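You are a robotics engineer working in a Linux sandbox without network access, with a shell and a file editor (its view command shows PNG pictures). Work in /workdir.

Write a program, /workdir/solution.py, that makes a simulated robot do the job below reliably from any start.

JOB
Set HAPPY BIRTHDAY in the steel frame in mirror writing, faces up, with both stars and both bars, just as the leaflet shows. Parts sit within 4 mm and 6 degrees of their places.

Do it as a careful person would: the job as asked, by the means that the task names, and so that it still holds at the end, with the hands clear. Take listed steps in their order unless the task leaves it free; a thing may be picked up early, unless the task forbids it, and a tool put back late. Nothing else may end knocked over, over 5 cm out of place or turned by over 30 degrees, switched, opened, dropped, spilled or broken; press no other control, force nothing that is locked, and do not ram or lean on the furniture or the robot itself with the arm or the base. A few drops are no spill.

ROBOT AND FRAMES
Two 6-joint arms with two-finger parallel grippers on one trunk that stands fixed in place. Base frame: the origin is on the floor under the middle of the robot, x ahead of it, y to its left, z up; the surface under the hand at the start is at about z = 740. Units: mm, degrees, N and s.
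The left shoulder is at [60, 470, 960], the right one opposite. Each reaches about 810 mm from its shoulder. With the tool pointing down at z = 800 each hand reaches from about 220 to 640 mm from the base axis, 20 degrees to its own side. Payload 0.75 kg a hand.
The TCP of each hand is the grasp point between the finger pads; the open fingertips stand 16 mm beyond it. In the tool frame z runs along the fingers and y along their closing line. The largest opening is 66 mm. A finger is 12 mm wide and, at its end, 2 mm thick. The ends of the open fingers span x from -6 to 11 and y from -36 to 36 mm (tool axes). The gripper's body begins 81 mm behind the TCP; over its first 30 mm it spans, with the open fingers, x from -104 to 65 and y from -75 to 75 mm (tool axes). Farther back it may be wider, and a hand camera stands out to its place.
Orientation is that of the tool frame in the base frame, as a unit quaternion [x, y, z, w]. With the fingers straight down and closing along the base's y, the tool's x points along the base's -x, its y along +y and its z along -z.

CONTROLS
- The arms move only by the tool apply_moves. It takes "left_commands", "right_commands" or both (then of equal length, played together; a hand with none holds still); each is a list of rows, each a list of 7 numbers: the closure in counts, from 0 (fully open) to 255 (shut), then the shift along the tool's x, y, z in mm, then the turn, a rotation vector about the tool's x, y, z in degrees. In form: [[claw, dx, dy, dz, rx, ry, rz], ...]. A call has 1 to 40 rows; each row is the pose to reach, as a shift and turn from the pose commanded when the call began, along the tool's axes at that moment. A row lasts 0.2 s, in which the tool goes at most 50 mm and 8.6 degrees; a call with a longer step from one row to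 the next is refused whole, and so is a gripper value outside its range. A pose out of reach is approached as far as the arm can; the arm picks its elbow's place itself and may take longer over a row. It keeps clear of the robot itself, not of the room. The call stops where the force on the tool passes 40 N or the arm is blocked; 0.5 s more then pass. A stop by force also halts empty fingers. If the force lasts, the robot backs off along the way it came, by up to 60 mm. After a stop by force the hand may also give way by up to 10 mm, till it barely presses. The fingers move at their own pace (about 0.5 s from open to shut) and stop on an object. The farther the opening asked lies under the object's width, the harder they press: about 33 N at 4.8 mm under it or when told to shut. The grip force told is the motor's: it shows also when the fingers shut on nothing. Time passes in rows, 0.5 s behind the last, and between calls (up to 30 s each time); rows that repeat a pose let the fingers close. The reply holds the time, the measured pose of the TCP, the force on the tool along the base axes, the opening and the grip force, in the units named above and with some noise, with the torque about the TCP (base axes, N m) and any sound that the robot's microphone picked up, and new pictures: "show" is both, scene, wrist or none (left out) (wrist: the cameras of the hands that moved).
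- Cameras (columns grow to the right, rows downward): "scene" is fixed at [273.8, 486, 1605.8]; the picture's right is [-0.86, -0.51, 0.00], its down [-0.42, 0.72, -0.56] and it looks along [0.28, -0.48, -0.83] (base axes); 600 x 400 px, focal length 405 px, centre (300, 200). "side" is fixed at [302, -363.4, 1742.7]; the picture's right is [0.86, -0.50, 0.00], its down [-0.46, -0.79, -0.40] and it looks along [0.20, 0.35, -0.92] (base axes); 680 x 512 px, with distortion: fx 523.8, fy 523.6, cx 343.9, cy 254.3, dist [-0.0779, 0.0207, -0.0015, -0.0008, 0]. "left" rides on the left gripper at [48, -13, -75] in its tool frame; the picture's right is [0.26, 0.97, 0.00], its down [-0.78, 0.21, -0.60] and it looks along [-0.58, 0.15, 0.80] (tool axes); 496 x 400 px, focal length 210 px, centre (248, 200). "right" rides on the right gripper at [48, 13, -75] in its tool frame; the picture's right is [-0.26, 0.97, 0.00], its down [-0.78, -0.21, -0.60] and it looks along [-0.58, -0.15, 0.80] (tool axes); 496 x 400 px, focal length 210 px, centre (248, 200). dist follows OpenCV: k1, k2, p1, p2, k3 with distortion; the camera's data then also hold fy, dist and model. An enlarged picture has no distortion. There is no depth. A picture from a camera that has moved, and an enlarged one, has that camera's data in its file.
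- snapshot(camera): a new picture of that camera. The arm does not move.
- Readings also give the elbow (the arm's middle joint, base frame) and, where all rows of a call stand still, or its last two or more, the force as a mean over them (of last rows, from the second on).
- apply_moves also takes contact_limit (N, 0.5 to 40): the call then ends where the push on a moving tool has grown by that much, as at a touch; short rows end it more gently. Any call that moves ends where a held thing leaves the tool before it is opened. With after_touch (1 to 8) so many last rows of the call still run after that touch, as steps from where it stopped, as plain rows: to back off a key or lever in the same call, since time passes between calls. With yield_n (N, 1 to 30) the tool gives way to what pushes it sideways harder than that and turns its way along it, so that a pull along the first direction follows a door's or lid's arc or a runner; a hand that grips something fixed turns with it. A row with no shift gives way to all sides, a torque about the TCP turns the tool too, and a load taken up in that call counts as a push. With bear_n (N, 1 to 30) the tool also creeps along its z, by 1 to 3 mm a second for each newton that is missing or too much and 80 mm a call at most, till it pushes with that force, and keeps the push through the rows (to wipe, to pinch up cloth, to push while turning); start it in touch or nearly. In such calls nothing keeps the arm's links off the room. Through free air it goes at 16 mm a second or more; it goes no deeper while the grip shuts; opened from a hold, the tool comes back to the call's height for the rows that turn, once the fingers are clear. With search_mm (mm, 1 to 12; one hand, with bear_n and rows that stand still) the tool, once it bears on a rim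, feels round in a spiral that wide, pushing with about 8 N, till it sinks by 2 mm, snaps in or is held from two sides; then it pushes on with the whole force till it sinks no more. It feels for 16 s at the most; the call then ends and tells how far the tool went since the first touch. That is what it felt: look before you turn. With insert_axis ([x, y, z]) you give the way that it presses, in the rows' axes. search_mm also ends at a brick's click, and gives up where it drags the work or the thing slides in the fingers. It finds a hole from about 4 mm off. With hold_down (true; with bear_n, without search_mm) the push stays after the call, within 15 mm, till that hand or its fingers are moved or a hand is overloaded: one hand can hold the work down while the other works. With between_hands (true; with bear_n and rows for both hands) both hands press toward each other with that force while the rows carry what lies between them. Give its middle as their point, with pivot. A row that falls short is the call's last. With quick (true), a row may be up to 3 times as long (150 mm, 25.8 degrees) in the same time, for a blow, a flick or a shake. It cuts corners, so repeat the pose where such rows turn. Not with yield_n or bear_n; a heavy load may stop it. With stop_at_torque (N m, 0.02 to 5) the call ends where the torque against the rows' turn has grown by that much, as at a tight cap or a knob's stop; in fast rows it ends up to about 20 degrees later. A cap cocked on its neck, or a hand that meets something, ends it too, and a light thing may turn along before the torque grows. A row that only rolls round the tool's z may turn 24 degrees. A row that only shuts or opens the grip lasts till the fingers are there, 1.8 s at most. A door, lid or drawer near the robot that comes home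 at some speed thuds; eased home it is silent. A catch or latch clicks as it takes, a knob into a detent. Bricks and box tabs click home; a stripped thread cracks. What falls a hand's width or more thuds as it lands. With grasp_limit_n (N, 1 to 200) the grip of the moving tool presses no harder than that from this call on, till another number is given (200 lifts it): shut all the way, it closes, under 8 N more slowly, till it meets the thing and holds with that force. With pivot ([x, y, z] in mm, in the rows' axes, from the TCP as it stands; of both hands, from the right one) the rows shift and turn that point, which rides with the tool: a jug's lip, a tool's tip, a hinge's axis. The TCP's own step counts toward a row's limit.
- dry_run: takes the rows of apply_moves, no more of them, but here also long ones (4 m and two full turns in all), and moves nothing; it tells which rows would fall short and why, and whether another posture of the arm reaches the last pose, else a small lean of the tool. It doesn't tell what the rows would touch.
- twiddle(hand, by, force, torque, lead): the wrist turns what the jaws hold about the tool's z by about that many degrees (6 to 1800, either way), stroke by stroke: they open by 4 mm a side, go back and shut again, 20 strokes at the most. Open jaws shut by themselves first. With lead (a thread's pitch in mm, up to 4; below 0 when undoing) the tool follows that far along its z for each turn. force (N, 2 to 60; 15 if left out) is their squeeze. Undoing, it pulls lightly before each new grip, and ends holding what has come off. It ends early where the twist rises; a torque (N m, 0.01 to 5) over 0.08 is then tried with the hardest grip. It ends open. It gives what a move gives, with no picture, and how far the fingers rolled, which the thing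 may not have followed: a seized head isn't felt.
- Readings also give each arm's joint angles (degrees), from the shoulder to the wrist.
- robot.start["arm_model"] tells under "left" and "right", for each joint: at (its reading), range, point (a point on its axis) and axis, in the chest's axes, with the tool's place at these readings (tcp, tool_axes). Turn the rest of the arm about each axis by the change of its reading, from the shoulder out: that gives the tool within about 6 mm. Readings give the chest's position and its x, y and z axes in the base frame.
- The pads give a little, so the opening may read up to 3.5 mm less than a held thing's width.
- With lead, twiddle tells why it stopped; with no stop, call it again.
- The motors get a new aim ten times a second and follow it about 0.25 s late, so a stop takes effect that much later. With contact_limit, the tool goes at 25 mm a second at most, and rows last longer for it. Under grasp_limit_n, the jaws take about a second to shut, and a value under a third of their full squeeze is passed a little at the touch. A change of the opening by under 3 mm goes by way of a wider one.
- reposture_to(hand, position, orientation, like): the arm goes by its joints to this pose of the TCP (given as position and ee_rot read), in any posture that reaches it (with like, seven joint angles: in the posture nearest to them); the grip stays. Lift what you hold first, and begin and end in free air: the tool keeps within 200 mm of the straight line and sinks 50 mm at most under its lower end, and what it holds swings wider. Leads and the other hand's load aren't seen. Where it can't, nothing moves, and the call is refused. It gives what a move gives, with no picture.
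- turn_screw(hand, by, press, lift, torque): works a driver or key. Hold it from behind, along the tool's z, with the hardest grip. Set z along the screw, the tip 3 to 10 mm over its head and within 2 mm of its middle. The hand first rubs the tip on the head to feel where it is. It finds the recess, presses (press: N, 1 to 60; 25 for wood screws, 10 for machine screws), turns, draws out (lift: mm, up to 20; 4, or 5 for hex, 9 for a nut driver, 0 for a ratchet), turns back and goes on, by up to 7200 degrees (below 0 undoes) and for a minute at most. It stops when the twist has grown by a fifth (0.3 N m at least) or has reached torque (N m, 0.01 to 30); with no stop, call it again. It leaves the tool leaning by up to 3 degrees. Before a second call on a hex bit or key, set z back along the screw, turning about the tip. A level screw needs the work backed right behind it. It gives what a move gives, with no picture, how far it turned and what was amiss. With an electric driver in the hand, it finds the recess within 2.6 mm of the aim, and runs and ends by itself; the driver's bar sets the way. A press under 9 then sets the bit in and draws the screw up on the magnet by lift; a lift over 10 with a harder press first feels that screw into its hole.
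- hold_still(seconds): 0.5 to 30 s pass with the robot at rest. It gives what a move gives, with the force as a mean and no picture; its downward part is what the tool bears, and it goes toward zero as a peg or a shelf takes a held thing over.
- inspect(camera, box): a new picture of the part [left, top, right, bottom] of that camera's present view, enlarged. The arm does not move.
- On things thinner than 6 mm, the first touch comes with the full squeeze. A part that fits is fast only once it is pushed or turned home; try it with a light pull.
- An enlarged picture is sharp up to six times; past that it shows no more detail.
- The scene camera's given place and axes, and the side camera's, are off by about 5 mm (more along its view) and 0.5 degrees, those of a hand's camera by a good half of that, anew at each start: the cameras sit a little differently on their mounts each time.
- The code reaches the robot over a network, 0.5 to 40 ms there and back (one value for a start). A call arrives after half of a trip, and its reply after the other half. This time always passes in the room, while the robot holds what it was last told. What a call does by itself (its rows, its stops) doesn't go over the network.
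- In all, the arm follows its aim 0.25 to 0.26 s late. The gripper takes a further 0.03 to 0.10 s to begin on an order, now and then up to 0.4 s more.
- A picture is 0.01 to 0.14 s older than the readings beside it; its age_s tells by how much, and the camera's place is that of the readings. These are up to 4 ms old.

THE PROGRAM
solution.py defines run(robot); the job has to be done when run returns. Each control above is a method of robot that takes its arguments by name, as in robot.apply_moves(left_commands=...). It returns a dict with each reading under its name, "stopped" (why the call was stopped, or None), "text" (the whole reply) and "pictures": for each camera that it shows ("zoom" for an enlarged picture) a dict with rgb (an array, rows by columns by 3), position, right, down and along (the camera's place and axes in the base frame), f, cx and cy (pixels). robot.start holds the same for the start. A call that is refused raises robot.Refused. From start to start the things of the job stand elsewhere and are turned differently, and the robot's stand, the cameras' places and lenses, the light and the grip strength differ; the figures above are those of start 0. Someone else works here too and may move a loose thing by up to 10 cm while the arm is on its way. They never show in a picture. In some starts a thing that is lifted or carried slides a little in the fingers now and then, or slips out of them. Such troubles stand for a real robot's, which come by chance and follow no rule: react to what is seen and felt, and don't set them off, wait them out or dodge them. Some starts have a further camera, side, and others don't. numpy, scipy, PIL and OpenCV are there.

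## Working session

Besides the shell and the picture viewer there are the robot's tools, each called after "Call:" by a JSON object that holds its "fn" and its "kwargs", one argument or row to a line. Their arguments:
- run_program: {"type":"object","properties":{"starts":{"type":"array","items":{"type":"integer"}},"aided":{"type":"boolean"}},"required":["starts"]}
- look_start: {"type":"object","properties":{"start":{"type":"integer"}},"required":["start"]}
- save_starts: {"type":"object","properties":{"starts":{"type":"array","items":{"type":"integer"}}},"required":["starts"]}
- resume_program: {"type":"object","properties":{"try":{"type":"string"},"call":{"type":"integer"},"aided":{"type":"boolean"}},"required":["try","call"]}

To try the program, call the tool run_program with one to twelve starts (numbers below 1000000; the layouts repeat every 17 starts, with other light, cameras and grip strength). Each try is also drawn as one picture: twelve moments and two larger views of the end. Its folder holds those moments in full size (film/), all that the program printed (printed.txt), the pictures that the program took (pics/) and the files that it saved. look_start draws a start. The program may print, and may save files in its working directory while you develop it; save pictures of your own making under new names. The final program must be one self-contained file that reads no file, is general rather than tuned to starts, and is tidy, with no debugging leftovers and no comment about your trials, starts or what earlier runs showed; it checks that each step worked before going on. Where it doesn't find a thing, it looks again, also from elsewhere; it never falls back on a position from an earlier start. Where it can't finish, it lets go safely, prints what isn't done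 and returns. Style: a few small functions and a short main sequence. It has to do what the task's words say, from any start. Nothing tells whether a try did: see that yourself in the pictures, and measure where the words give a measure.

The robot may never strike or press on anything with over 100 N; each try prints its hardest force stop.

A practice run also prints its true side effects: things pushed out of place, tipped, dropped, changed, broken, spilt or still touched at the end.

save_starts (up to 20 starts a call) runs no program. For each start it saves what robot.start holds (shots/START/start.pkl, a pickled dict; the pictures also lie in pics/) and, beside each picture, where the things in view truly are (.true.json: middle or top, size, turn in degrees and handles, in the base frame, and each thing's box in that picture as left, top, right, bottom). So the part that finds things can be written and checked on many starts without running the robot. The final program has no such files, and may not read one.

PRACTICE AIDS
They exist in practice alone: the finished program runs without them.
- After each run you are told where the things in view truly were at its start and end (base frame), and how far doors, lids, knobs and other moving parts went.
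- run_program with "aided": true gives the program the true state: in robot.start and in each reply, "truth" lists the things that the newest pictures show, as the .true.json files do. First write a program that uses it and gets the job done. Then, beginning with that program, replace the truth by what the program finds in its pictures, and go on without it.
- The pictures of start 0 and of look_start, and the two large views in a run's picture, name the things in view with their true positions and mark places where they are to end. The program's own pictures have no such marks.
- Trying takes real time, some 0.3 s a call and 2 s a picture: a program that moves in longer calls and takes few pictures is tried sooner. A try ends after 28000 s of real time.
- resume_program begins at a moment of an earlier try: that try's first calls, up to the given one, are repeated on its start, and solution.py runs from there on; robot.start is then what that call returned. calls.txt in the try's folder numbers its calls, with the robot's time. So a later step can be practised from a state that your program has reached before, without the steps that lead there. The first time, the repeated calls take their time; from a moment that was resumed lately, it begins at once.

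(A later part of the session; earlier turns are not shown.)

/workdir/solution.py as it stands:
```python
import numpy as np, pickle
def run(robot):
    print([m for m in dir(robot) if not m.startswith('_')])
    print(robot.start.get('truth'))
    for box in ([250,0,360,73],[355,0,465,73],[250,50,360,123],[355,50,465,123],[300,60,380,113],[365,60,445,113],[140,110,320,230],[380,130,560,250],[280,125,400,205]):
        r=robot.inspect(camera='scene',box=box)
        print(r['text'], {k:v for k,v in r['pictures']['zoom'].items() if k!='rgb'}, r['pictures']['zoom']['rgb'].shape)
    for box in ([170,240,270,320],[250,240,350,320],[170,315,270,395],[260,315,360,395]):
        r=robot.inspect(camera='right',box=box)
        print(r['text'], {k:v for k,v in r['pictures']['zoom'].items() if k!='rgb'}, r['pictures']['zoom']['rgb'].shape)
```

Call:
{"fn": "run_program", "kwargs": {
  "starts": [16],
  "aided": true
}}

```text
start 16: the program ran to its end; ended at 0 s after 13 calls; force stops 0; side effects: none; picture: runs/002_start16/film.png
truly, at the start (base frame, mm): steel type frame middle [603.0, -57.0, 751.0], turned -80.0 degrees; star ornament middle [468.0, -227.0, 760.0], turned -92.0 degrees; wood letter h middle [539.0, 152.0, 760.0], turned -90.0 degrees; wood letter a middle [602.0, 292.0, 760.0], turned -90.0 degrees; wood letter p middle [592.0, -232.0, 760.0], turned -92.0 degrees; wood letter p middle [589.0, -302.0, 760.0], turned -92.0 degrees; wood letter y middle [527.0, -299.0, 760.0], turned -92.0 degrees; star ornament middle [465.0, -297.0, 760.0], turned -92.0 degrees; wood letter b middle [601.0, 152.0, 760.0], turned -90.0 degrees; wood letter i middle [478.0, 222.0, 760.0], turned -90.0 degrees; wood letter r middle [586.0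, -372.0, 760.0], turned -92.0 degrees; wood letter t middle [530.0, -229.0, 760.0], turned -92.0 degrees; wood letter h middle [478.0, 292.0, 760.0], turned -90.0 degrees; wood letter d middle [540.0, 292.0, 760.0], turned -90.0 degrees; wood letter a middle [602.0, 222.0, 760.0], turned -90.0 degrees; wood letter y middle [524.0, -369.0, 760.0], turned -92.0 degrees
truly, at the end (base frame, mm): steel type frame middle [603.0, -57.0, 751.0], turned -80.0 degrees; star ornament middle [468.0, -227.0, 760.0], turned -92.0 degrees; wood letter h middle [539.0, 152.0, 760.0], turned -90.0 degrees; wood letter a middle [602.0, 292.0, 760.0], turned -90.0 degrees; wood letter p middle [592.0, -232.0, 760.0], turned -92.0 degrees; wood letter p middle [589.0, -302.0, 760.0], turned -92.0 degrees; wood letter y middle [527.0, -299.0, 760.0], turned -92.0 degrees; star ornament middle [465.0, -297.0, 760.0], turned -92.0 degrees; wood letter b middle [601.0, 152.0, 760.0], turned -90.0 degrees; wood letter i middle [478.0, 222.0, 760.0], turned -90.0 degrees; wood letter r middle [586.0, -372.0, 760.0], turned -92.0 degrees; wood letter t middle [530.0, -229.0, 760.0], turned -92.0 degrees; wood letter h middle [478.0, 292.0, 760.0], turned -90.0 degrees; wood letter d middle [540.0, 292.0, 760.0], turned -90.0 degrees; wood letter a middle [602.0, 222.0, 760.0], turned -90.0 degrees; wood letter y middle [524.0, -369.0, 760.0], turned -92.0 degrees
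, -0.0557, -0.2647]), 'along': array([ 0.2642,  0.0153, -0.9643]), 'f': 4121.2, 'cx': 0.0, 'cy': 1051.2, 'age_s': 0.107} (400, 600, 3)
7.50 times; it has an f, cx and cy of its own {'position': array([ 206.1,  -11.2, 1926.5]), 'right': array([ 0.0577, -0.9983,  0.    ]), 'down': array([-0.9627, -0.0557, -0.2647]), 'along': array([ 0.2642,  0.0153, -0.9643]), 'f': 4121.2, 'cx': -487.5, 'cy': 1051.2, 'age_s': 0.104} (400, 600, 3)
3.33 times; it has an f, cx and cy of its own {'position': array([ 206.1,  -11.2, 1926.5]), 'right': array([ 0.0577, -0.9983,  0.    ]), 'down': array([-0.9627, -0.0557, -0.2647]), 'along': array([ 0.2642,  0.0153, -0.9643]), 'f': 1831.7, 'cx': 533.3, 'cy': 300.0, 'age_s': 0.134} (400, 600, 3)
3.33 times; it has an f, cx and cy of its own {'position': array([ 206.1,  -11.2, 1926.5]), 'right': array([ 0.0577, -0.9983,  0.    ]), 'down': array([-0.9627, -0.0557, -0.2647]), 'along': array([ 0.2642,  0.0153, -0.9643]), 'f': 1831.7, 'cx': -266.7, 'cy': 233.3, 'age_s': 0.107} (400, 600, 3)
5.00 times; it has an f, cx and cy of its own {'position': array([ 206.1,  -11.2, 1926.5]), 'right': array([ 0.0577, -0.9983,  0.    ]), 'down': array([-0.9627, -0.0557, -0.2647]), 'along': array([ 0.2642,  0.0153, -0.9643]), 'f': 2747.5, 'cx': 100.0, 'cy': 375.0, 'age_s': 0.114} (400, 600, 3)
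4.96 times; it has an f, cx and cy of its own {'position': array([ 295.6,  -65.4, 1047.5]), 'right': array([ 0.2521,  0.9674, -0.0232]), 'down': array([ 0.7842, -0.1902,  0.5907]), 'along': array([ 0.5671, -0.1672, -0.8065]), 'f': 1039.8, 'cx': 386.9, 'cy': -196.8, 'age_s': 0.107} (400, 496, 3)
4.96 times; it has an f, cx and cy of its own {'position': array([ 295.6,  -65.4, 1047.5]), 'right': array([ 0.2521,  0.9674, -0.0233]), 'down': array([ 0.7841, -0.1901,  0.5907]), 'along': array([ 0.5671, -0.1672, -0.8065]), 'f': 1039.8, 'cx': -9.9, 'cy': -196.8, 'age_s': 0.103} (400, 496, 3)
4.96 times; it has an f, cx and cy of its own {'position': array([ 295.6,  -65.4, 1047.5]), 'right': array([ 0.2521,  0.9674, -0.0233]), 'down': array([ 0.7841, -0.1901,  0.5908]), 'along': array([ 0.5671, -0.1673, -0.8065]), 'f': 1039.8, 'cx': 386.9, 'cy': -568.8, 'age_s': 0.123} (400, 496, 3)
4.96 times; it has an f, cx and cy of its own {'position': array([ 295.6,  -65.5, 1047.5]), 'right': array([ 0.2521,  0.9674, -0.0233]), 'down': array([ 0.7841, -0.19  ,  0.5908]), 'along': array([ 0.5672, -0.1673, -0.8064]), 'f': 1039.8, 'cx': -59.5, 'cy': -568.8, 'age_s': 0.13} (400, 496, 3)
```

```bash
cd /workdir; ls -R runs/002_start16; head -c 1500 runs/002_start16/printed.txt; cat runs/002_start16/calls.txt; cat > tmp/grid.py <<'E'
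import sys, cv2, numpy as np
def grid(ims,n):
    ims=list(ims)
    h=max(i.shape[0] for i in ims); w=max(i.shape[1] for i in ims)
    ims=[cv2.copyMakeBorder(i,0,h-i.shape[0],0,w-i.shape[1],cv2.BORDER_CONSTANT) for i in ims]
    while len(ims)%n: ims.append(ims[0]*0)
    return np.vstack([np.hstack(ims[i:i+n]) for i in range(0,len(ims),n)])
if __name__=='__main__':
    cv2.imwrite(sys.argv[1],grid([cv2.imread(f) for f in sys.argv[3:]],int(sys.argv[2])))
E
python3 tmp/grid.py tmp/g1.png 3 $(ls runs/002_start16/pics/*zoom*.png | head -9); python3 tmp/grid.py tmp/g2.png 2 $(ls runs/002_start16/pics/*zoom*.png | tail -4)
```

```text
runs/002_start16:
calls.txt
film
film.png
pics
printed.txt
solution.py

runs/002_start16/film:
00_0s.png
01_0s.png
02_0s.png
03_0s.png
04_0s.png
05_0s.png
06_0s.png
07_0s.png
08_0s.png
09_0s.png
10_0s.png
11_0s.png

runs/002_start16/pics:
000_left.json
000_left.png
000_right.json
000_right.png
000_scene.json
000_scene.png
000_side.json
000_side.png
001_zoom.json
001_zoom.png
002_zoom.json
002_zoom.png
003_zoom.json
003_zoom.png
004_zoom.json
004_zoom.png
005_zoom.json
005_zoom.png
006_zoom.json
006_zoom.png
007_zoom.json
007_zoom.png
008_zoom.json
008_zoom.png
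009_zoom.json
009_zoom.png
010_zoom.json
010_zoom.png
011_zoom.json
011_zoom.png
012_zoom.json
012_zoom.png
013_zoom.json
013_zoom.png
['Refused', 'start']
[{'name': 'steel type frame', 'centre': [603.0, -57.0, 751.0], 'size': [187.0, 120.0, 23.0], 'yaw': -80.0, 'tilt': 0, 'foot_top_z': [740.0, 763.0]}, {'name': 'star ornament', 'centre': [468.0, -227.0, 760.0], 'size': [27.0, 25.0, 23.0], 'yaw': -92.0, 'tilt': 0, 'foot_top_z': [748.0, 771.0]}, {'name': 'wood letter h', 'centre': [539.0, 152.0, 760.0], 'size': [22.0, 25.0, 23.0], 'yaw': -90.0, 'tilt': 0, 'foot_top_z': [748.0, 771.0]}, {'name': 'wood letter a', 'centre': [602.0, 292.0, 760.0], 'size': [20.0, 25.0, 23.0], 'yaw': -90.0, 'tilt': 0, 'foot_top_z': [748.0, 771.0]}, {'name': 'wood letter p', 'centre': [592.0, -232.0, 760.0], 'size': [18.0, 25.0, 23.0], 'yaw': -92.0, 'tilt': 0, 'foot_top_z': [748.0, 771.0]}, {'name': 'wood letter p', 'centre': [589.0, -302.0, 760.0], 'size': [18.0, 25.0, 23.0], 'yaw': -92.0, 'tilt': 0, 'foot_top_z': [748.0, 771.0]}, {'name': 'wood letter y', 'centre': [527.0, -299.0, 760.0], 'size': [24.0, 25.0, 23.0], 'yaw': -92.0, 'tilt': 0, 'foot_top_z': [748.0, 771.0]}, {'name': 'star ornament', 'centre': [465.0, -297.0, 760.0], 'size': [27.0, 25.0, 23.0], 'yaw': -92.0, 'tilt': 0, 'foot_top_z': [748.0, 771.0]}, {'name': 'wood letter b', 'centre': [601.0, 152.0, 760.0], 'size': [18.0, 25.0, 23.0], 'yaw': -90.0, 'tilt': 0, 'foot_top_z': [748.0, 771.0]}, {'name': 'wood letter i', 'centre': [478.0, 222.0, 760.0], 'size': [12.0, 25.0, 23.0], 'yaw': -90.0, 'tilt': 0, 'foot_top_z': [748.0, 771.0]}, {'name': 'wood letter r', 'centre': [51 0.1 s inspect
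2 0.1 s inspect
3 0.1 s inspect
4 0.2 s inspect
5 0.2 s inspect
6 0.2 s inspect
7 0.3 s inspect
8 0.3 s inspect
9 0.3 s inspect
10 0.4 s inspect
11 0.4 s inspect
12 0.4 s inspect
13 0.5 s inspect
```

View /workdir/tmp/g1.png

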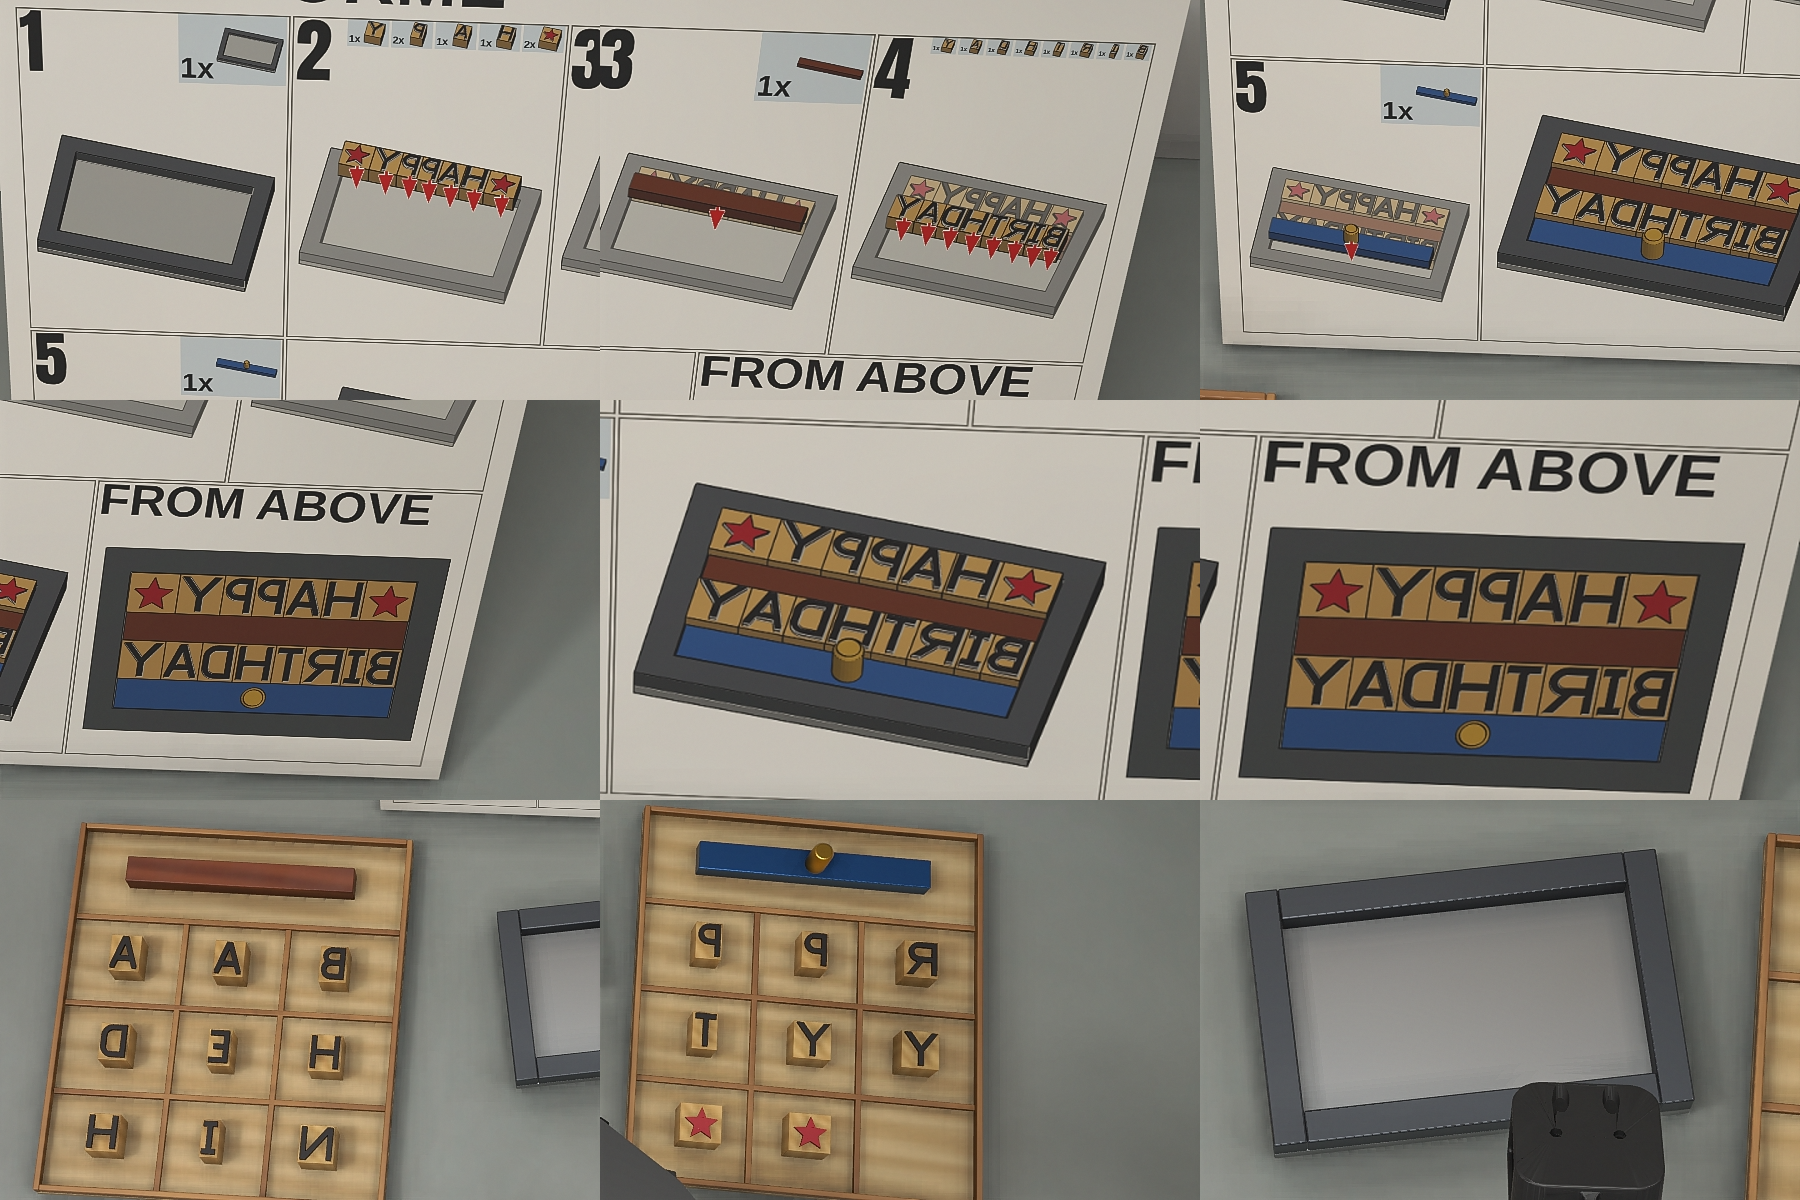

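```bash
cd /workdir; mkdir -p dev; cat > dev/base0.py <<'E'
import numpy as np, pickle, os, time
from scipy.spatial.transform import Rotation as Rot
np.set_printoptions(precision=2,suppress=True,linewidth=200)
DOWN=Rot.from_quat([0,1,0,0])
def ori(yaw=0,pitch=0,roll=0):
    return Rot.from_euler('z',yaw,degrees=True)*DOWN*Rot.from_euler('yx',[pitch,roll],degrees=True)
class Arm:
    def __init__(s,robot,side):
        s.robot=robot;s.side=side;s.r=robot.start
        s.cp=s.p.copy();s.cR=s.R;s.claw=0
    @property
    def p(s): return np.array(s.r[s.side+'_position'],float)
    @property
    def R(s): return Rot.from_quat(s.r[s.side+'_ee_rot'])
    def rows(s,p,R,step=40,turn=7,hold=0):
        d=s.cR.inv().apply(np.array(p,float)-s.cp); w=(s.cR.inv()*R).as_rotvec(degrees=True)
        n=int(max(1,np.ceil(np.linalg.norm(d)/step),np.ceil(np.linalg.norm(w)/turn)))
        rows=[[s.claw,*(d*k/n),*(w*k/n)] for k in range(1,n+1)]
        rows+= [rows[-1]]*hold
        return [[float(x) for x in r] for r in rows]
    def go(s,p=None,R=None,claw=None,step=40,turn=7,hold=0,tag='',**kw):
        if p is None: p=s.cp
        if R is None: R=s.cR
        if claw is not None: s.claw=claw
        t=time.time()
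        s.r=s.robot.apply_moves(**{s.side+'_commands':s.rows(p,R,step,turn,hold)},**kw)
        s.cp=np.array(p,float);s.cR=R
        print(tag,s.side,'cmd',s.cp,'err',s.p-s.cp,'rot',(s.R*s.cR.inv()).as_rotvec(degrees=True),'F',s.r[s.side+'_wrist_force'],'w',s.r[s.side+'_width'],s.r[s.side+'_grip_force'],'J',s.r[s.side+'_joint angles'],s.r['stopped'],'t',s.r['clock'],round(time.time()-t,2))
        return s.r
E
cat dev/base0.py > solution.py; cat >> solution.py <<'E'
def run(robot):
    print(os.getcwd(), os.listdir('.'))
    a=Arm(robot,'right')
    r=a.go([500,-300,900],ori(0),show='wrist')
    print(r['text'])
    for k in range(3): a.go()
    for k in range(6): a.go(a.cp+[1,0,0])
    for k in range(10): a.go(a.cp+[-1,0,0])
    for k in range(6): a.go(a.cp+[0,1,0])
    for k in range(10): a.go(a.cp+[0,-1,0])
    for k in range(6): a.go(a.cp+[0,0,1])
    for k in range(10): a.go(a.cp+[0,0,-1])
    print(robot.dry_run(right_commands=a.rows([600,-57,800],ori(0),step=50))['text'])
    print(robot.dry_run(right_commands=a.rows([600,-57,800],ori(37,-25),step=50))['text'])
    a.go([500,-300,850],ori(90),show='both')
    a.go([500,-300,850],ori(-90),show='both')
    a.go([520,-100,850],ori(37,-25),show='both')
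E
```

```text
(no output)
```

Call:
{"fn": "run_program", "kwargs": {
  "starts": [16]
}}

```text
start 16: the program ran to its end; ended at 52 s after 57 calls; force stops 0; side effects: none; picture: runs/003_start16/film.png
truly, at the start (base frame, mm): steel type frame middle [603.0, -57.0, 751.0], turned -80.0 degrees; star ornament middle [468.0, -227.0, 760.0], turned -92.0 degrees; wood letter h middle [539.0, 152.0, 760.0], turned -90.0 degrees; wood letter a middle [602.0, 292.0, 760.0], turned -90.0 degrees; wood letter p middle [592.0, -232.0, 760.0], turned -92.0 degrees; wood letter p middle [589.0, -302.0, 760.0], turned -92.0 degrees; wood letter y middle [527.0, -299.0, 760.0], turned -92.0 degrees; star ornament middle [465.0, -297.0, 760.0], turned -92.0 degrees; wood letter b middle [601.0, 152.0, 760.0], turned -90.0 degrees; wood letter i middle [478.0, 222.0, 760.0], turned -90.0 degrees; wood letter r middle [586.0, -372.0, 760.0], turned -92.0 degrees; wood letter t middle [530.0, -229.0, 760.0], turned -92.0 degrees; wood letter h middle [478.0, 292.0, 760.0], turned -90.0 degrees; wood letter d middle [540.0, 292.0, 760.0], turned -90.0 degrees; wood letter a middle [602.0, 222.0, 760.0], turned -90.0 degrees; wood letter y middle [524.0, -369.0, 760.0], turned -92.0 degrees
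truly, at the end (base frame, mm): steel type frame middle [603.0, -57.0, 751.0], turned -80.0 degrees; star ornament middle [468.0, -227.0, 760.0], turned -92.0 degrees; wood letter h middle [539.0, 152.0, 760.0], turned -90.0 degrees; wood letter a middle [602.0, 292.0, 760.0], turned -90.0 degrees; wood letter p middle [592.0, -232.0, 760.0], turned -92.0 degrees; wood letter p middle [589.0, -302.0, 760.0], turned -92.0 degrees; wood letter y middle [527.0, -299.0, 760.0], turned -92.0 degrees; star ornament middle [465.0, -297.0, 760.0], turned -92.0 degrees; wood letter b middle [601.0, 152.0, 760.0], turned -90.0 degrees; wood letter i middle [478.0, 222.0, 760.0], turned -90.0 degrees; wood letter r middle [586.0, -372.0, 760.0], turned -92.0 degrees; wood letter t middle [530.0, -229.0, 760.0], turned -92.0 degrees; wood letter h middle [478.0, 292.0, 760.0], turned -90.0 degrees; wood letter d middle [540.0, 292.0, 760.0], turned -90.0 degrees; wood letter a middle [602.0, 222.0, 760.0], turned -90.0 degrees; wood letter y middle [524.0, -369.0, 760.0], turned -92.0 degrees
one t 31.2 1.01
 right cmd [ 496. -304.  906.] err [ -3.8   2.8 -10.8] rot [0.23 1.83 0.34] F [-1.5, -0.1, -4.0] w 66.0 0.0 J [21.0, 26.9, 0.0, 83.7, 0.8, 71.0, 20.4] None t 31.9 0.62
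 right cmd [ 496. -304.  905.] err [-3.6  2.9 -9.6] rot [0.23 1.72 0.34] F [1.6, 1.2, -2.1] w 66.0 0.1 J [21.0, 26.9, 0.0, 83.7, 0.8, 71.0, 20.4] None t 32.6 0.63
 right cmd [ 496. -304.  904.] err [-3.1  2.9 -8.3] rot [0.23 1.6  0.34] F [2.3, 0.7, -1.6] w 66.0 0.0 J [21.0, 26.9, 0.0, 83.7, 0.8, 70.9, 20.4] None t 33.4 0.52
 right cmd [ 496. -304.  903.] err [-2.5  3.1 -7.3] rot [0.23 1.38 0.23] F [4.3, 2.9, -1.2] w 66.0 0.0 J [21.0, 26.8, 0.0, 83.7, 0.8, 70.7, 20.3] None t 34.1 0.49
 right cmd [ 496. -304.  902.] err [-2.   3.1 -6.3] rot [0.34 1.26 0.34] F [5.0, 2.7, -0.7] w 66.0 0.0 J [21.0, 26.8, 0.0, 83.7, 0.8, 70.5, 20.3] None t 34.8 0.55
 right cmd [ 496. -304.  901.] err [-1.4  3.3 -5.2] rot [0.34 1.03 0.34] F [4.3, 1.3, -1.0] w 66.0 0.1 J [21.0, 26.8, 0.0, 83.7, 0.8, 70.3, 20.3] None t 35.5 0.53
 right cmd [ 496. -304.  900.] err [-0.5  3.5 -4.3] rot [0.46 0.8  0.34] F [3.9, 1.6, 0.3] w 66.0 0.0 J [20.9, 26.8, 0.0, 83.7, 0.8, 70.1, 20.3] None t 36.3 1.0
 right cmd [ 496. -304.  899.] err [-0.2  3.6 -3.7] rot [0.57 0.69 0.23] F [4.9, 2.7, -0.2] w 66.0 0.1 J [20.9, 26.8, 0.0, 83.8, 0.8, 69.9, 20.3] None t 37.0 0.52
 right cmd [ 496. -304.  898.] err [ 0.1  3.8 -2.8] rot [0.57 0.57 0.23] F [3.9, 1.2, 0.3] w 66.0 0.1 J [20.9, 26.8, 0.0, 83.8, 0.8, 69.7, 20.3] None t 37.7 0.54
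 right cmd [ 496. -304.  897.] err [-0.2  3.8 -2.4] rot [0.57 0.57 0.23] F [5.5, 2.2, 0.6] w 66.0 0.0 J [20.9, 26.8, 0.0, 84.0, 0.8, 69.5, 20.3] None t 38.4 0.52
 right cmd [ 496. -304.  896.] err [-0.8  3.4 -2.1] rot [0.57 0.69 0.23] F [5.6, 2.3, 0.0] w 66.0 0.0 J [20.9, 26.8, 0.0, 84.2, 0.8, 69.5, 20.3] None t 39.1 0.53
right hand would fall short: row 4, 5, 6 (row 4: joint 2 at its end (1 is at the shoulder); short by 5.0 mm and 0.0 degrees; no clear posture reaches the last pose from here)
every row is in reach
 right cmd [ 500. -300.  850.] err [1.3 1.2 2.8] rot [ 0.89 -0.41 -0.81] F [1.9, 0.0, 1.7] w 66.0 0.1 J [20.9, 30.4, 0.0, 86.5, 0.7, 62.4, -68.6] None t 42.3 3.52
 right cmd [ 500. -300.  850.] err [0.  2.4 0.6] rot [ 1.13 -0.16  0.32] F [0.2, -0.1, 0.8] w 66.0 0.0 J [20.9, 30.7, 0.0, 86.5, 1.2, 62.3, 109.9] None t 48.1 5.37
 right cmd [ 520. -100.  850.] err [-0.4 -4.9  0.5] rot [ 0.05  0.48 -0.8 ] F [-5.7, -4.1, 0.8] w 66.0 0.1 J [38.7, 38.1, 0.0, 76.9, -1.1, 40.3, 3.2] None t 52.4 4.73
```

```bash
cd /workdir; head -n 60 runs/003_start16/printed.txt | cut -c1-190 | sed 's/ right cmd//; s/w 66.. 0..//; s/None.*//'; ls runs/003_start16/pics | tr '\n' ' '; cd runs/003_start16/pics; python3 /workdir/tmp/grid.py /workdir/tmp/g1.png 4 $(ls *right.png *scene.png | grep -v ^000)
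```

```text
/workdir/runs/003_start16 ['.link', 'solution.py', 'printed.txt', 'pics']
 [ 500. -300.  900.] err [-3.8  0.2  0.2] rot [ 0.34  0.8  -0.11] F [-7.1, -2.5, -0.3]  J [21.0, 26.7, 0.0, 83.0, 0.7, 71.0, 20.8] 
clock: 2.2
left_position: [302.0, 739.2, 994.7]
left_ee_rot: [-0.001, 1.0, -0.01, -0.009]
left_wrist_force: [2.3, 1.9, -0.3]
left_torque: [-0.05, 0.03, 0.02]
left_width: 66.0
left_grip_force: 0.0
left_joint angles: [-48.0, 2.7, 0.0, 99.3, -0.1, 79.5, -47.9]
left_elbow: [109.0, 524.9, 1259.1]
right_position: [496.2, -299.8, 900.2]
right_ee_rot: [0.001, 1.0, 0.003, -0.007]
right_wrist_force: [-7.1, -2.5, -0.3]
right_torque: [-0.08, 0.05, -0.02]
right_width: 66.0
right_grip_force: 0.0
right_joint angles: [21.0, 26.7, 0.0, 83.0, 0.7, 71.0, 20.8]
right_elbow: [236.3, -402.8, 1203.1]
right joints allow a turn about the tool's z of: [150.0, -190.0]
chest position: [-0.1, -0.0, 960.0]
chest axes: [[1.0, 0.0, 0.0], [0.0, 1.0, 0.0], [0.0, 0.0, 1.0]]
 [ 500. -300.  900.] err [-3.4  0.6  0.2] rot [0.46 0.8  0.  ] F [-6.7, -2.2, -0.2]  J [21.0, 26.8, 0.0, 82.9, 0.8, 71.0, 20.7] 
 [ 500. -300.  900.] err [-3.4  0.7  0.5] rot [0.46 0.8  0.  ] F [-6.1, -2.4, 1.0]  J [21.0, 26.8, 0.0, 82.9, 0.8, 71.0, 20.7] 
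 [ 500. -300.  900.] err [-3.3  0.7  0.5] rot [0.46 0.8  0.  ] F [-6.1, -2.5, 0.0]  J [21.0, 26.8, 0.0, 82.8, 0.8, 71.0, 20.7] 
 [ 501. -300.  900.] err [-3.4  0.9  0.5] rot [0.46 0.69 0.11] F [-6.7, -2.5, -0.7]  J [21.0, 26.8, 0.0, 82.7, 0.8, 71.0, 20.6] 
 [ 502. -300.  900.] err [-3.1  1.4  1.1] rot [0.57 0.57 0.11] F [-6.7, -1.7, -1.3]  J [21.0, 27.0, 0.0, 82.3, 0.8, 71.0, 20.6] 
 [ 503. -300.  900.] err [-3.7  1.6 -0.8] rot [0.46 0.69 0.11] F [-7.8, -2.8, -0.7]  J [21.0, 27.3, 0.0, 82.1, 0.8, 71.0, 20.6] 
 [ 504. -300.  900.] err [-4.   1.8 -0.1] rot [0.57 0.57 0.23] F [-7.7, -3.1, -1.0]  J [21.0, 27.4, 0.0, 82.0, 0.8, 71.0, 20.4] 
 [ 505. -300.  900.] err [-3.3  2.2 -0.1] rot [0.57 0.57 0.34] F [-7.2, -1.6, -0.6]  J [21.0, 27.7, 0.0, 81.5, 0.8, 71.3, 20.4] 
 [ 506. -300.  900.] err [-3.7  2.4 -0.2] rot [0.57 0.57 0.34] F [-7.7, -1.8, -0.6]  J [21.0, 27.8, 0.0, 81.3, 0.8, 71.3, 20.4] 
 [ 505. -300.  900.] err [-2.6  2.4 -0.2] rot [0.57 0.57 0.34] F [-3.6, -1.1, -0.4]  J [21.0, 27.8, 0.0, 81.3, 0.8, 71.3, 20.4] 
 [ 504. -300.  900.] err [-1.5  2.5 -0.2] rot [0.57 0.57 0.34] F [0.4, 0.1, 0.8]  J [21.0, 27.8, 0.0, 81.3, 0.8, 71.3, 20.4] 
 [ 503. -300.  900.] err [-0.2  2.6 -0.3] rot [0.57 0.46 0.34] F [2.6, 0.7, 1.3]  J [21.0, 27.8, 0.0, 81.3, 0.8, 71.2, 20.4] 
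 [ 502. -300.  900.] err [ 0.5  2.4 -1. ] rot [0.57 0.46 0.34] F [3.9, 1.5, 1.6]  J [21.0, 27.8, 0.0, 81.4, 0.8, 71.1, 20.4] 
 [ 501. -300.  900.] err [ 0.3  1.9 -3. ] rot [0.46 0.69 0.23] F [5.8, 2.3, 0.3]  J [21.0, 27.8, 0.0, 81.9, 0.8, 70.8, 20.4] 
 [ 500. -300.  900.] err [ 0.   1.6 -5. ] rot [0.46 0.92 0.23] F [6.2, 2.0, 0.1]  J [21.0, 27.8, 0.0, 82.2, 0.8, 70.7, 20.4] 
 [ 499. -300.  900.] err [ 0.3  1.1 -5.8] rot [0.46 1.03 0.23] F [6.0, 2.5, 0.1]  J [21.0, 27.8, 0.0, 82.4, 0.8, 70.6, 20.4] 
 [ 498. -300.  900.] err [ 1.1  1.1 -5.9] rot [0.46 1.03 0.23] F [6.6, 2.2, -0.4]  J [21.0, 27.8, 0.0, 82.4, 0.8, 70.6, 20.4] 
 [ 497. -300.  900.] err [ 0.4  0.7 -7.8] rot [0.34 1.15 0.23] F [7.8, 3.0, -0.1]  J [21.0, 27.8, 0.0, 82.9, 0.8, 70.4, 20.4] 
 [ 496. -300.  900.] err [ 0.4  0.3 -7.4] rot [0.46 1.15 0.23] F [8.2, 3.2, 0.4]  J [21.0, 27.5, 0.0, 83.3, 0.8, 70.3, 20.5] 
 [ 496. -299.  900.] err [ 0.4 -0.7 -7.4] rot [0.46 1.15 0.11] F [4.2, 1.5, -1.8]  J [21.0, 27.5, 0.0, 83.3, 0.8, 70.2, 20.5] 
 [ 496. -298.  900.] err [-0.3 -0.2 -7.2] rot [0.46 1.15 0.11] F [3.3, 0.8, -1.9]  J [21.2, 27.5, 0.0, 83.3, 0.8, 70.3, 20.8] 
 [ 496. -297.  900.] err [-0.7 -1.1 -7.1] rot [0.34 1.26 0.  ] F [0.2, 0.0, -2.2]  J [21.2, 27.5, 0.0, 83.3, 0.8, 70.4, 20.8] 
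 [ 496. -296.  900.] err [-1.  -1.2 -7.2] rot [0.34 1.26 0.11] F [0.5, -0.6, -1.0]  J [21.4, 27.5, 0.0, 83.3, 0.8, 70.4, 21.0] 
 [ 496. -295.  900.] err [-1.5 -1.1 -6.8] rot [0.34 1.26 0.11] F [-3.0, -1.8, -2.3]  J [21.5, 27.5, 0.0, 83.2, 0.8, 70.4, 21.1] 
 [ 496. -294.  900.] err [-1.5 -2.  -6.6] rot [0.34 1.15 0.11] F [-1.7, -1.3, -1.7]  J [21.5, 27.4, 0.0, 83.2, 0.8, 70.4, 21.1] 
 [ 496. -295.  900.] err [-1.4 -0.9 -6.5] rot [0.34 1.15 0.11] F [2.8, 0.5, -0.2]  J [21.5, 27.4, 0.0, 83.2, 0.8, 70.4, 21.1] 
 [ 496. -296.  900.] err [-1.4  0.2 -6.4] rot [0.46 1.15 0.11] F [3.4, 0.2, -0.5]  J [21.5, 27.4, 0.0, 83.2, 0.8, 70.4, 21.1] 
 [ 496. -297.  900.] err [-1.4  1.2 -6.3] rot [0.46 1.15 0.11] F [2.7, 0.8, -1.6]  J [21.5, 27.4, 0.0, 83.2, 0.8, 70.4, 21.1] 
 [ 496. -298.  900.] err [-1.   2.3 -6.3] rot [0.46 1.15 0.11] F [6.1, 1.9, -1.3]  J [21.5, 27.4, 0.0, 83.2, 0.8, 70.3, 21.1] 
 [ 496. -299.  900.] err [-1.   3.4 -6.4] rot [0.46 1.15 0.11] F [5.1, 2.0, -1.1]  J [21.5, 27.4, 0.0, 83.2, 0.8, 70.3, 21.1] 
 [ 496. -300.  900.] err [-1.4  4.1 -7.2] rot [0.46 1.15 0.23] F [7.9, 3.9, -0.9]  J [21.5, 27.4, 0.0, 83.4, 0.8, 70.1, 21.0] 
 [ 496. -301.  900.] err [-2.1  4.8 -7.4] rot [0.34 1.15 0.34] F [7.6, 3.7, -0.5]  J [21.5, 27.4, 0.0, 83.5, 0.8, 70.1, 20.9] 
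 [ 496. -302.  900.] err [-1.6  4.4 -7. ] rot [0.34 1.15 0.34] F [8.0, 3.7, -1.5]  J [21.3, 27.3, 0.0, 83.6, 0.8, 70.1, 20.7] 
 [ 496. -303.  900.] err [-1.5  4.9 -7. ] rot [0.34 1.15 0.34] F [6.7, 3.2, -0.3]  J [21.3, 27.3, 0.0, 83.6, 0.8, 70.1, 20.6] 
 [ 496. -304.  900.] err [-1.9  4.2 -7.8] rot [0.34 1.15 0.34] F [7.8, 4.1, -0.9]  J [21.1, 27.1, 0.0, 83.9, 0.8, 69.9, 20.5] 
 [ 496. -304.  901.] err [-1.6  3.9 -8.6] rot [0.34 1.15 0.34] F [6.3, 3.5, -1.2]  J [21.0, 27.1, 0.0, 83.9, 0.8, 69.9, 20.4] 
 [ 496. -304.  902.] err [-1.9  3.8 -9.5] rot [0.34 1.15 0.34] F [5.3, 2.4, -2.0]  J [21.0, 27.1, 0.0, 83.9, 0.8, 70.0, 20.4] 
 [ 496. -304.  903.] err [ -3.3   3.2 -10.3] rot [0.23 1.6  0.34] F [1.9, 1.6, -2.7]  J [21.0, 27.1, 0.0, 83.9, 0.8, 70.5, 20.4] 
000_left.json 000_left.png 000_right.json 000_right.png 000_scene.json 000_scene.png 000_side.json 000_side.png 001_right.json 001_right.png 062_right.json 062_right.png 062_scene.json 062_scene.png 063_right.json 063_right.png 063_scene.json 063_scene.png 064_right.json 064_right.png 064_scene.json 064_scene.png 
```

View /workdir/tmp/g1.png

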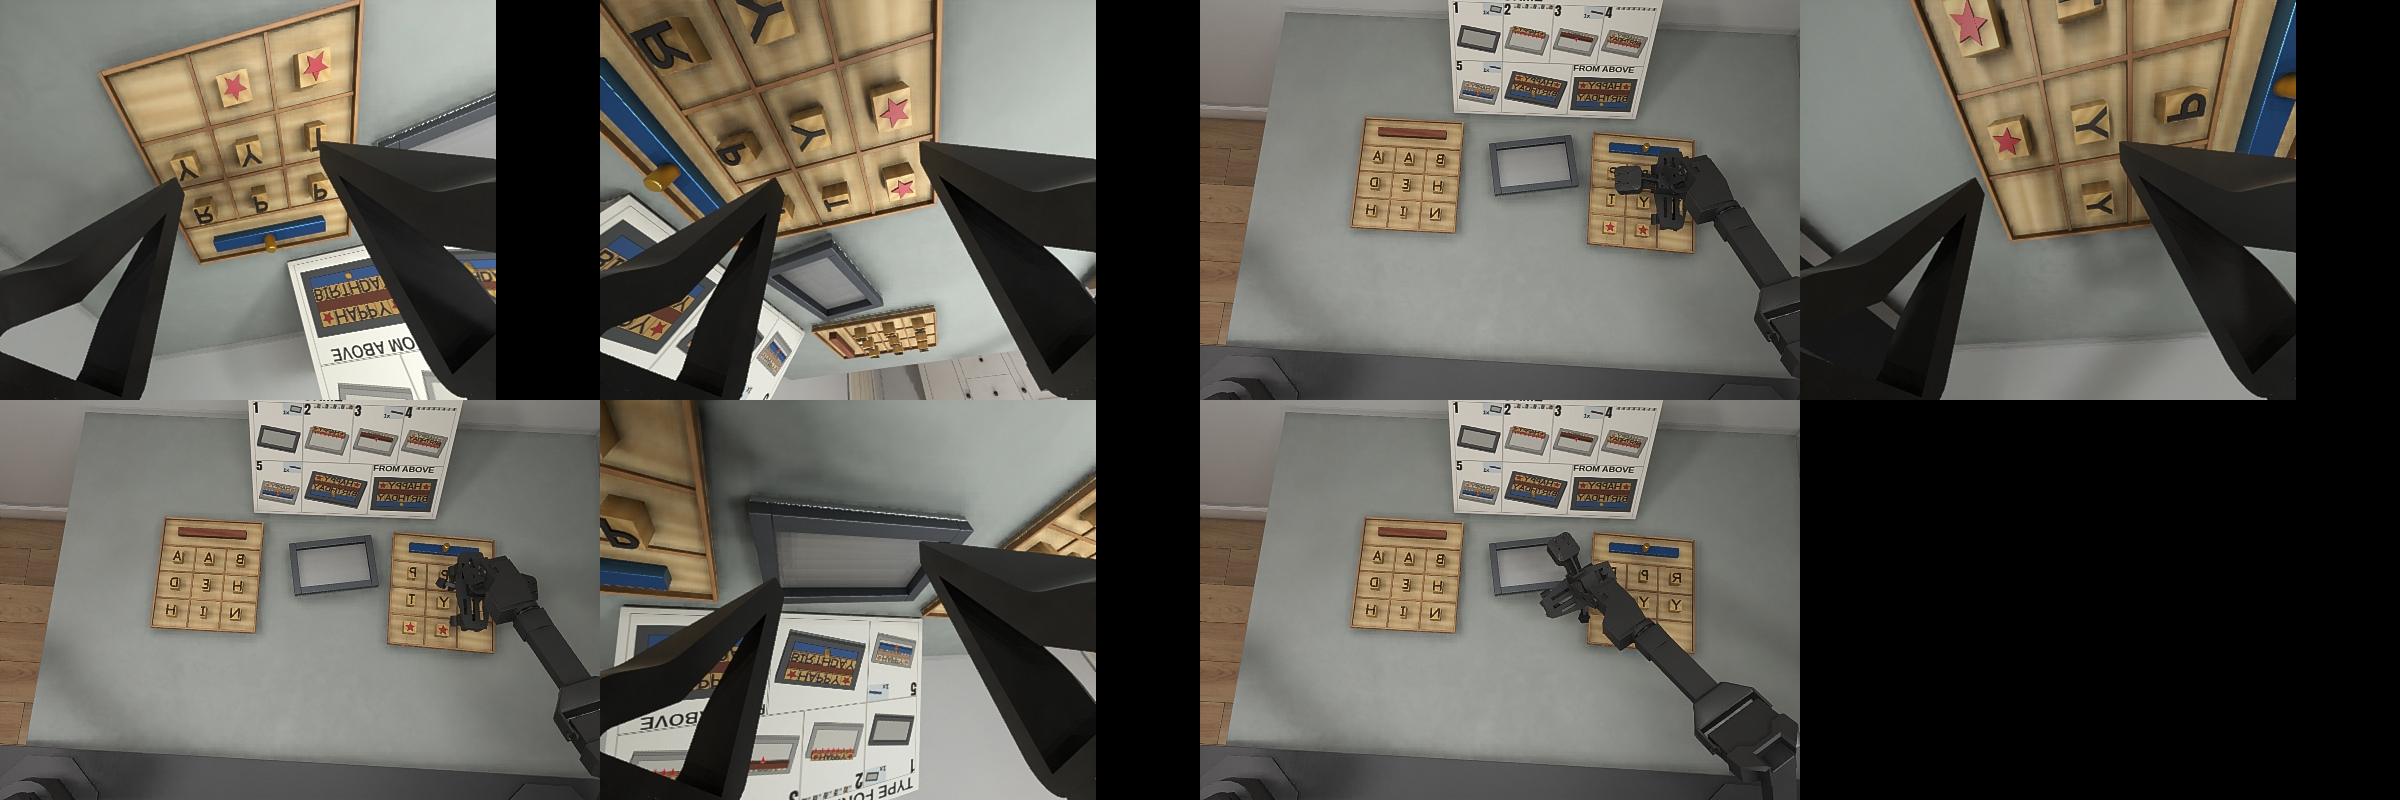

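```bash
cd /workdir; cat >> dev/base0.py <<'E'
LOG=open('log.txt','w')
_print=print
def print(*a): _print(*a,file=LOG,flush=True)
def project(pic,P):
    d=np.atleast_2d(P)-pic['position']
    z=d@pic['along']
    return np.stack([pic['cx']+pic['f']*(d@pic['right'])/z,pic['cy']+pic['f']*(d@pic['down'])/z],-1)
def zoom(robot,cam,P,w):
    pic=robot.start['pictures'][cam]
    u,v=project(pic,P)[0]; H,W=pic['rgb'].shape[:2]; h=w*H/W
    return robot.inspect(camera=cam,box=[int(u-w/2),int(v-h/2),int(u+w/2),int(v+h/2)])
E
cat dev/base0.py > solution.py; cat >> solution.py <<'E'
def run(robot):
    a=Arm(robot,'right')
    c=np.array([603,-57,0.]); yaw=10
    ex=np.array([np.cos(np.radians(yaw)),np.sin(np.radians(yaw)),0]); ey=np.array([-ex[1],ex[0],0])
    g=c-52*ex-25*ey
    a.go([450,-150,900],ori(yaw-90,0))
    R=ori(yaw-90,20)
    print(R.as_matrix())
    a.go(g+[0,0,830],R,claw=80,show='both')
    zoom(robot,'side',g+[0,0,800],150)
    a.go(g+[0,0,790],R,show='wrist')
    a.go(g+[0,0,768],R,show='wrist',contact_limit=15)
    a.go(claw=255,hold=3,show='wrist')
    zoom(robot,'side',g+[0,0,780],150)
    for k in range(6):
        a.go(a.cp+[-35,8,0],step=10)
    robot.snapshot(camera='scene')
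    robot.snapshot(camera='right')
    a.go(claw=80,hold=3)
    a.go(a.cp+[0,0,80],show='both')
E
```

```text
(no output)
```

Call:
{"fn": "run_program", "kwargs": {
  "starts": [16]
}}

```text
start 16: the program ran to its end; ended at 19 s after 17 calls; force stops 0; side effects: none; picture: runs/004_start16/film.png
truly, at the start (base frame, mm): steel type frame middle [603.0, -57.0, 751.0], turned -80.0 degrees; star ornament middle [468.0, -227.0, 760.0], turned -92.0 degrees; wood letter h middle [539.0, 152.0, 760.0], turned -90.0 degrees; wood letter a middle [602.0, 292.0, 760.0], turned -90.0 degrees; wood letter p middle [592.0, -232.0, 760.0], turned -92.0 degrees; wood letter p middle [589.0, -302.0, 760.0], turned -92.0 degrees; wood letter y middle [527.0, -299.0, 760.0], turned -92.0 degrees; star ornament middle [465.0, -297.0, 760.0], turned -92.0 degrees; wood letter b middle [601.0, 152.0, 760.0], turned -90.0 degrees; wood letter i middle [478.0, 222.0, 760.0], turned -90.0 degrees; wood letter r middle [586.0, -372.0, 760.0], turned -92.0 degrees; wood letter t middle [530.0, -229.0, 760.0], turned -92.0 degrees; wood letter h middle [478.0, 292.0, 760.0], turned -90.0 degrees; wood letter d middle [540.0, 292.0, 760.0], turned -90.0 degrees; wood letter a middle [602.0, 222.0, 760.0], turned -90.0 degrees; wood letter y middle [524.0, -369.0, 760.0], turned -92.0 degrees
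truly, at the end (base frame, mm): steel type frame middle [479.0, -67.0, 751.0], turned -91.0 degrees; star ornament middle [468.0, -227.0, 760.0], turned -92.0 degrees; wood letter h middle [539.0, 152.0, 760.0], turned -90.0 degrees; wood letter a middle [602.0, 292.0, 760.0], turned -90.0 degrees; wood letter p middle [592.0, -232.0, 760.0], turned -92.0 degrees; wood letter p middle [589.0, -302.0, 760.0], turned -92.0 degrees; wood letter y middle [527.0, -299.0, 760.0], turned -92.0 degrees; star ornament middle [465.0, -297.0, 760.0], turned -92.0 degrees; wood letter b middle [601.0, 152.0, 760.0], turned -90.0 degrees; wood letter i middle [478.0, 222.0, 760.0], turned -90.0 degrees; wood letter r middle [586.0, -372.0, 760.0], turned -92.0 degrees; wood letter t middle [530.0, -229.0, 760.0], turned -92.0 degrees; wood letter h middle [478.0, 292.0, 760.0], turned -90.0 degrees; wood letter d middle [540.0, 292.0, 760.0], turned -90.0 degrees; wood letter a middle [602.0, 222.0, 760.0], turned -90.0 degrees; wood letter y middle [524.0, -369.0, 760.0], turned -92.0 degrees
```

```bash
cd /workdir; cat runs/004_start16/log.txt | cut -c1-200; ls runs/004_start16/pics | grep png| tr '\n' ' '; cd runs/004_start16/pics; python3 /workdir/tmp/grid.py /workdir/tmp/g1.png 3 $(ls *.png | grep -v ^000 | tail -n +3)
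```

```text
 right cmd [ 450. -150.  900.] err [-3.7  1.   3.1] rot [0.48 0.04 0.87] F [-4.6, -3.5, 0.4] w 66.0 0.0 J [39.6, 32.5, 0.0, 72.7, 0.4, 74.5, 118.6] None t 3.0 2.6
[[-0.16  0.98 -0.06]
 [ 0.93  0.17  0.34]
 [ 0.34  0.   -0.94]]
 right cmd [556.13 -90.65 830.  ] err [-4.73  3.55 -1.  ] rot [-0.34  0.41  0.13] F [-10.6, -7.1, -0.1] w 45.1 0.1 J [32.1, 64.5, 0.0, 29.0, 18.8, 79.8, 109.7] None t 4.3 2.56
 right cmd [556.13 -90.65 790.  ] err [-1.03  6.55  5.3 ] rot [ 0.48 -0.32  0.48] F [1.5, 2.5, 2.4] w 45.1 0.1 J [32.1, 67.5, 0.0, 29.6, 19.4, 75.5, 107.8] None t 5.3 1.49
 right cmd [556.13 -90.65 768.  ] err [-1.83  5.95  2.8 ] rot [0.29 0.01 0.38] F [-3.4, -2.4, 1.8] w 45.1 0.0 J [32.1, 69.4, 0.0, 30.5, 19.6, 73.2, 107.1] None t 6.8 2.22
 right cmd [556.13 -90.65 768.  ] err [-2.73  5.65  0.1 ] rot [ 0.57  0.47 -0.2 ] F [3.3, 2.3, 3.9] w 14.7 33.1 J [31.9, 69.6, 0.0, 30.7, 20.1, 73.0, 107.3] None t 8.4 2.27
 right cmd [521.13 -82.65 768.  ] err [18.27 -7.75  1.3 ] rot [ 1.29 -1.53 -2.14] F [18.8, 9.7, -2.4] w 14.6 32.5 J [32.5, 60.5, 0.0, 49.0, 21.0, 61.5, 105.6] None t 9.7 1.4
 right cmd [486.13 -74.65 768.  ] err [ 31.17 -21.45   2.1 ] rot [ 0.99 -1.93 -3.76] F [20.3, 7.6, 0.0] w 14.7 32.7 J [33.5, 54.5, 0.0, 61.0, 21.5, 54.9, 105.8] None t 11.1 1.79
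 right cmd [451.13 -66.65 768.  ] err [ 43.97 -30.55   2.9 ] rot [ 0.91 -2.27 -5.14] F [21.6, 4.4, -0.4] w 14.7 33.2 J [34.9, 50.0, 0.0, 69.8, 22.0, 49.6, 106.7] None t 12.4 1.28
 right cmd [416.13 -58.65 768.  ] err [ 55.47 -36.05   3.6 ] rot [ 0.93 -2.52 -6.5 ] F [22.0, 2.1, 0.6] w 14.8 32.8 J [36.8, 46.4, 0.0, 77.0, 22.6, 45.1, 108.3] None t 13.7 1.33
 right cmd [381.13 -50.65 768.  ] err [ 61.47 -36.85   3.7 ] rot [ 0.86 -2.63 -7.34] F [22.5, -0.6, -0.1] w 15.2 32.9 J [39.6, 43.2, 0.0, 83.5, 23.1, 40.7, 110.4] None t 15.0 1.28
 right cmd [346.13 -42.65 768.  ] err [ 75.27 -40.25   3.1 ] rot [ 0.81 -2.01 -8.06] F [-6.8, -3.9, -0.1] w 15.1 33.0 J [41.6, 41.4, 0.0, 87.4, 23.6, 38.6, 112.3] stopped in row 4 (right hand): the ar
 right cmd [346.13 -42.65 768.  ] err [ 77.27 -39.95   4.  ] rot [ 0.84 -2.56 -7.74] F [-4.8, -3.4, 0.8] w 45.0 0.1 J [41.6, 41.4, 0.0, 87.0, 23.1, 38.6, 112.3] None t 18.0 0.96
 right cmd [346.13 -42.65 848.  ] err [ 72.07 -44.45  -8.2 ] rot [-0.04 -1.82 -7.68] F [-0.8, -0.6, -3.4] w 45.0 0.1 J [41.6, 33.4, 0.0, 86.5, 19.3, 47.5, 117.3] None t 19.1 1.88
000_left.png 000_right.png 000_scene.png 000_side.png 002_right.png 002_scene.png 003_zoom.png 004_right.png 005_right.png 006_right.png 007_zoom.png 016_scene.png 017_right.png 019_right.png 019_scene.png 
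```

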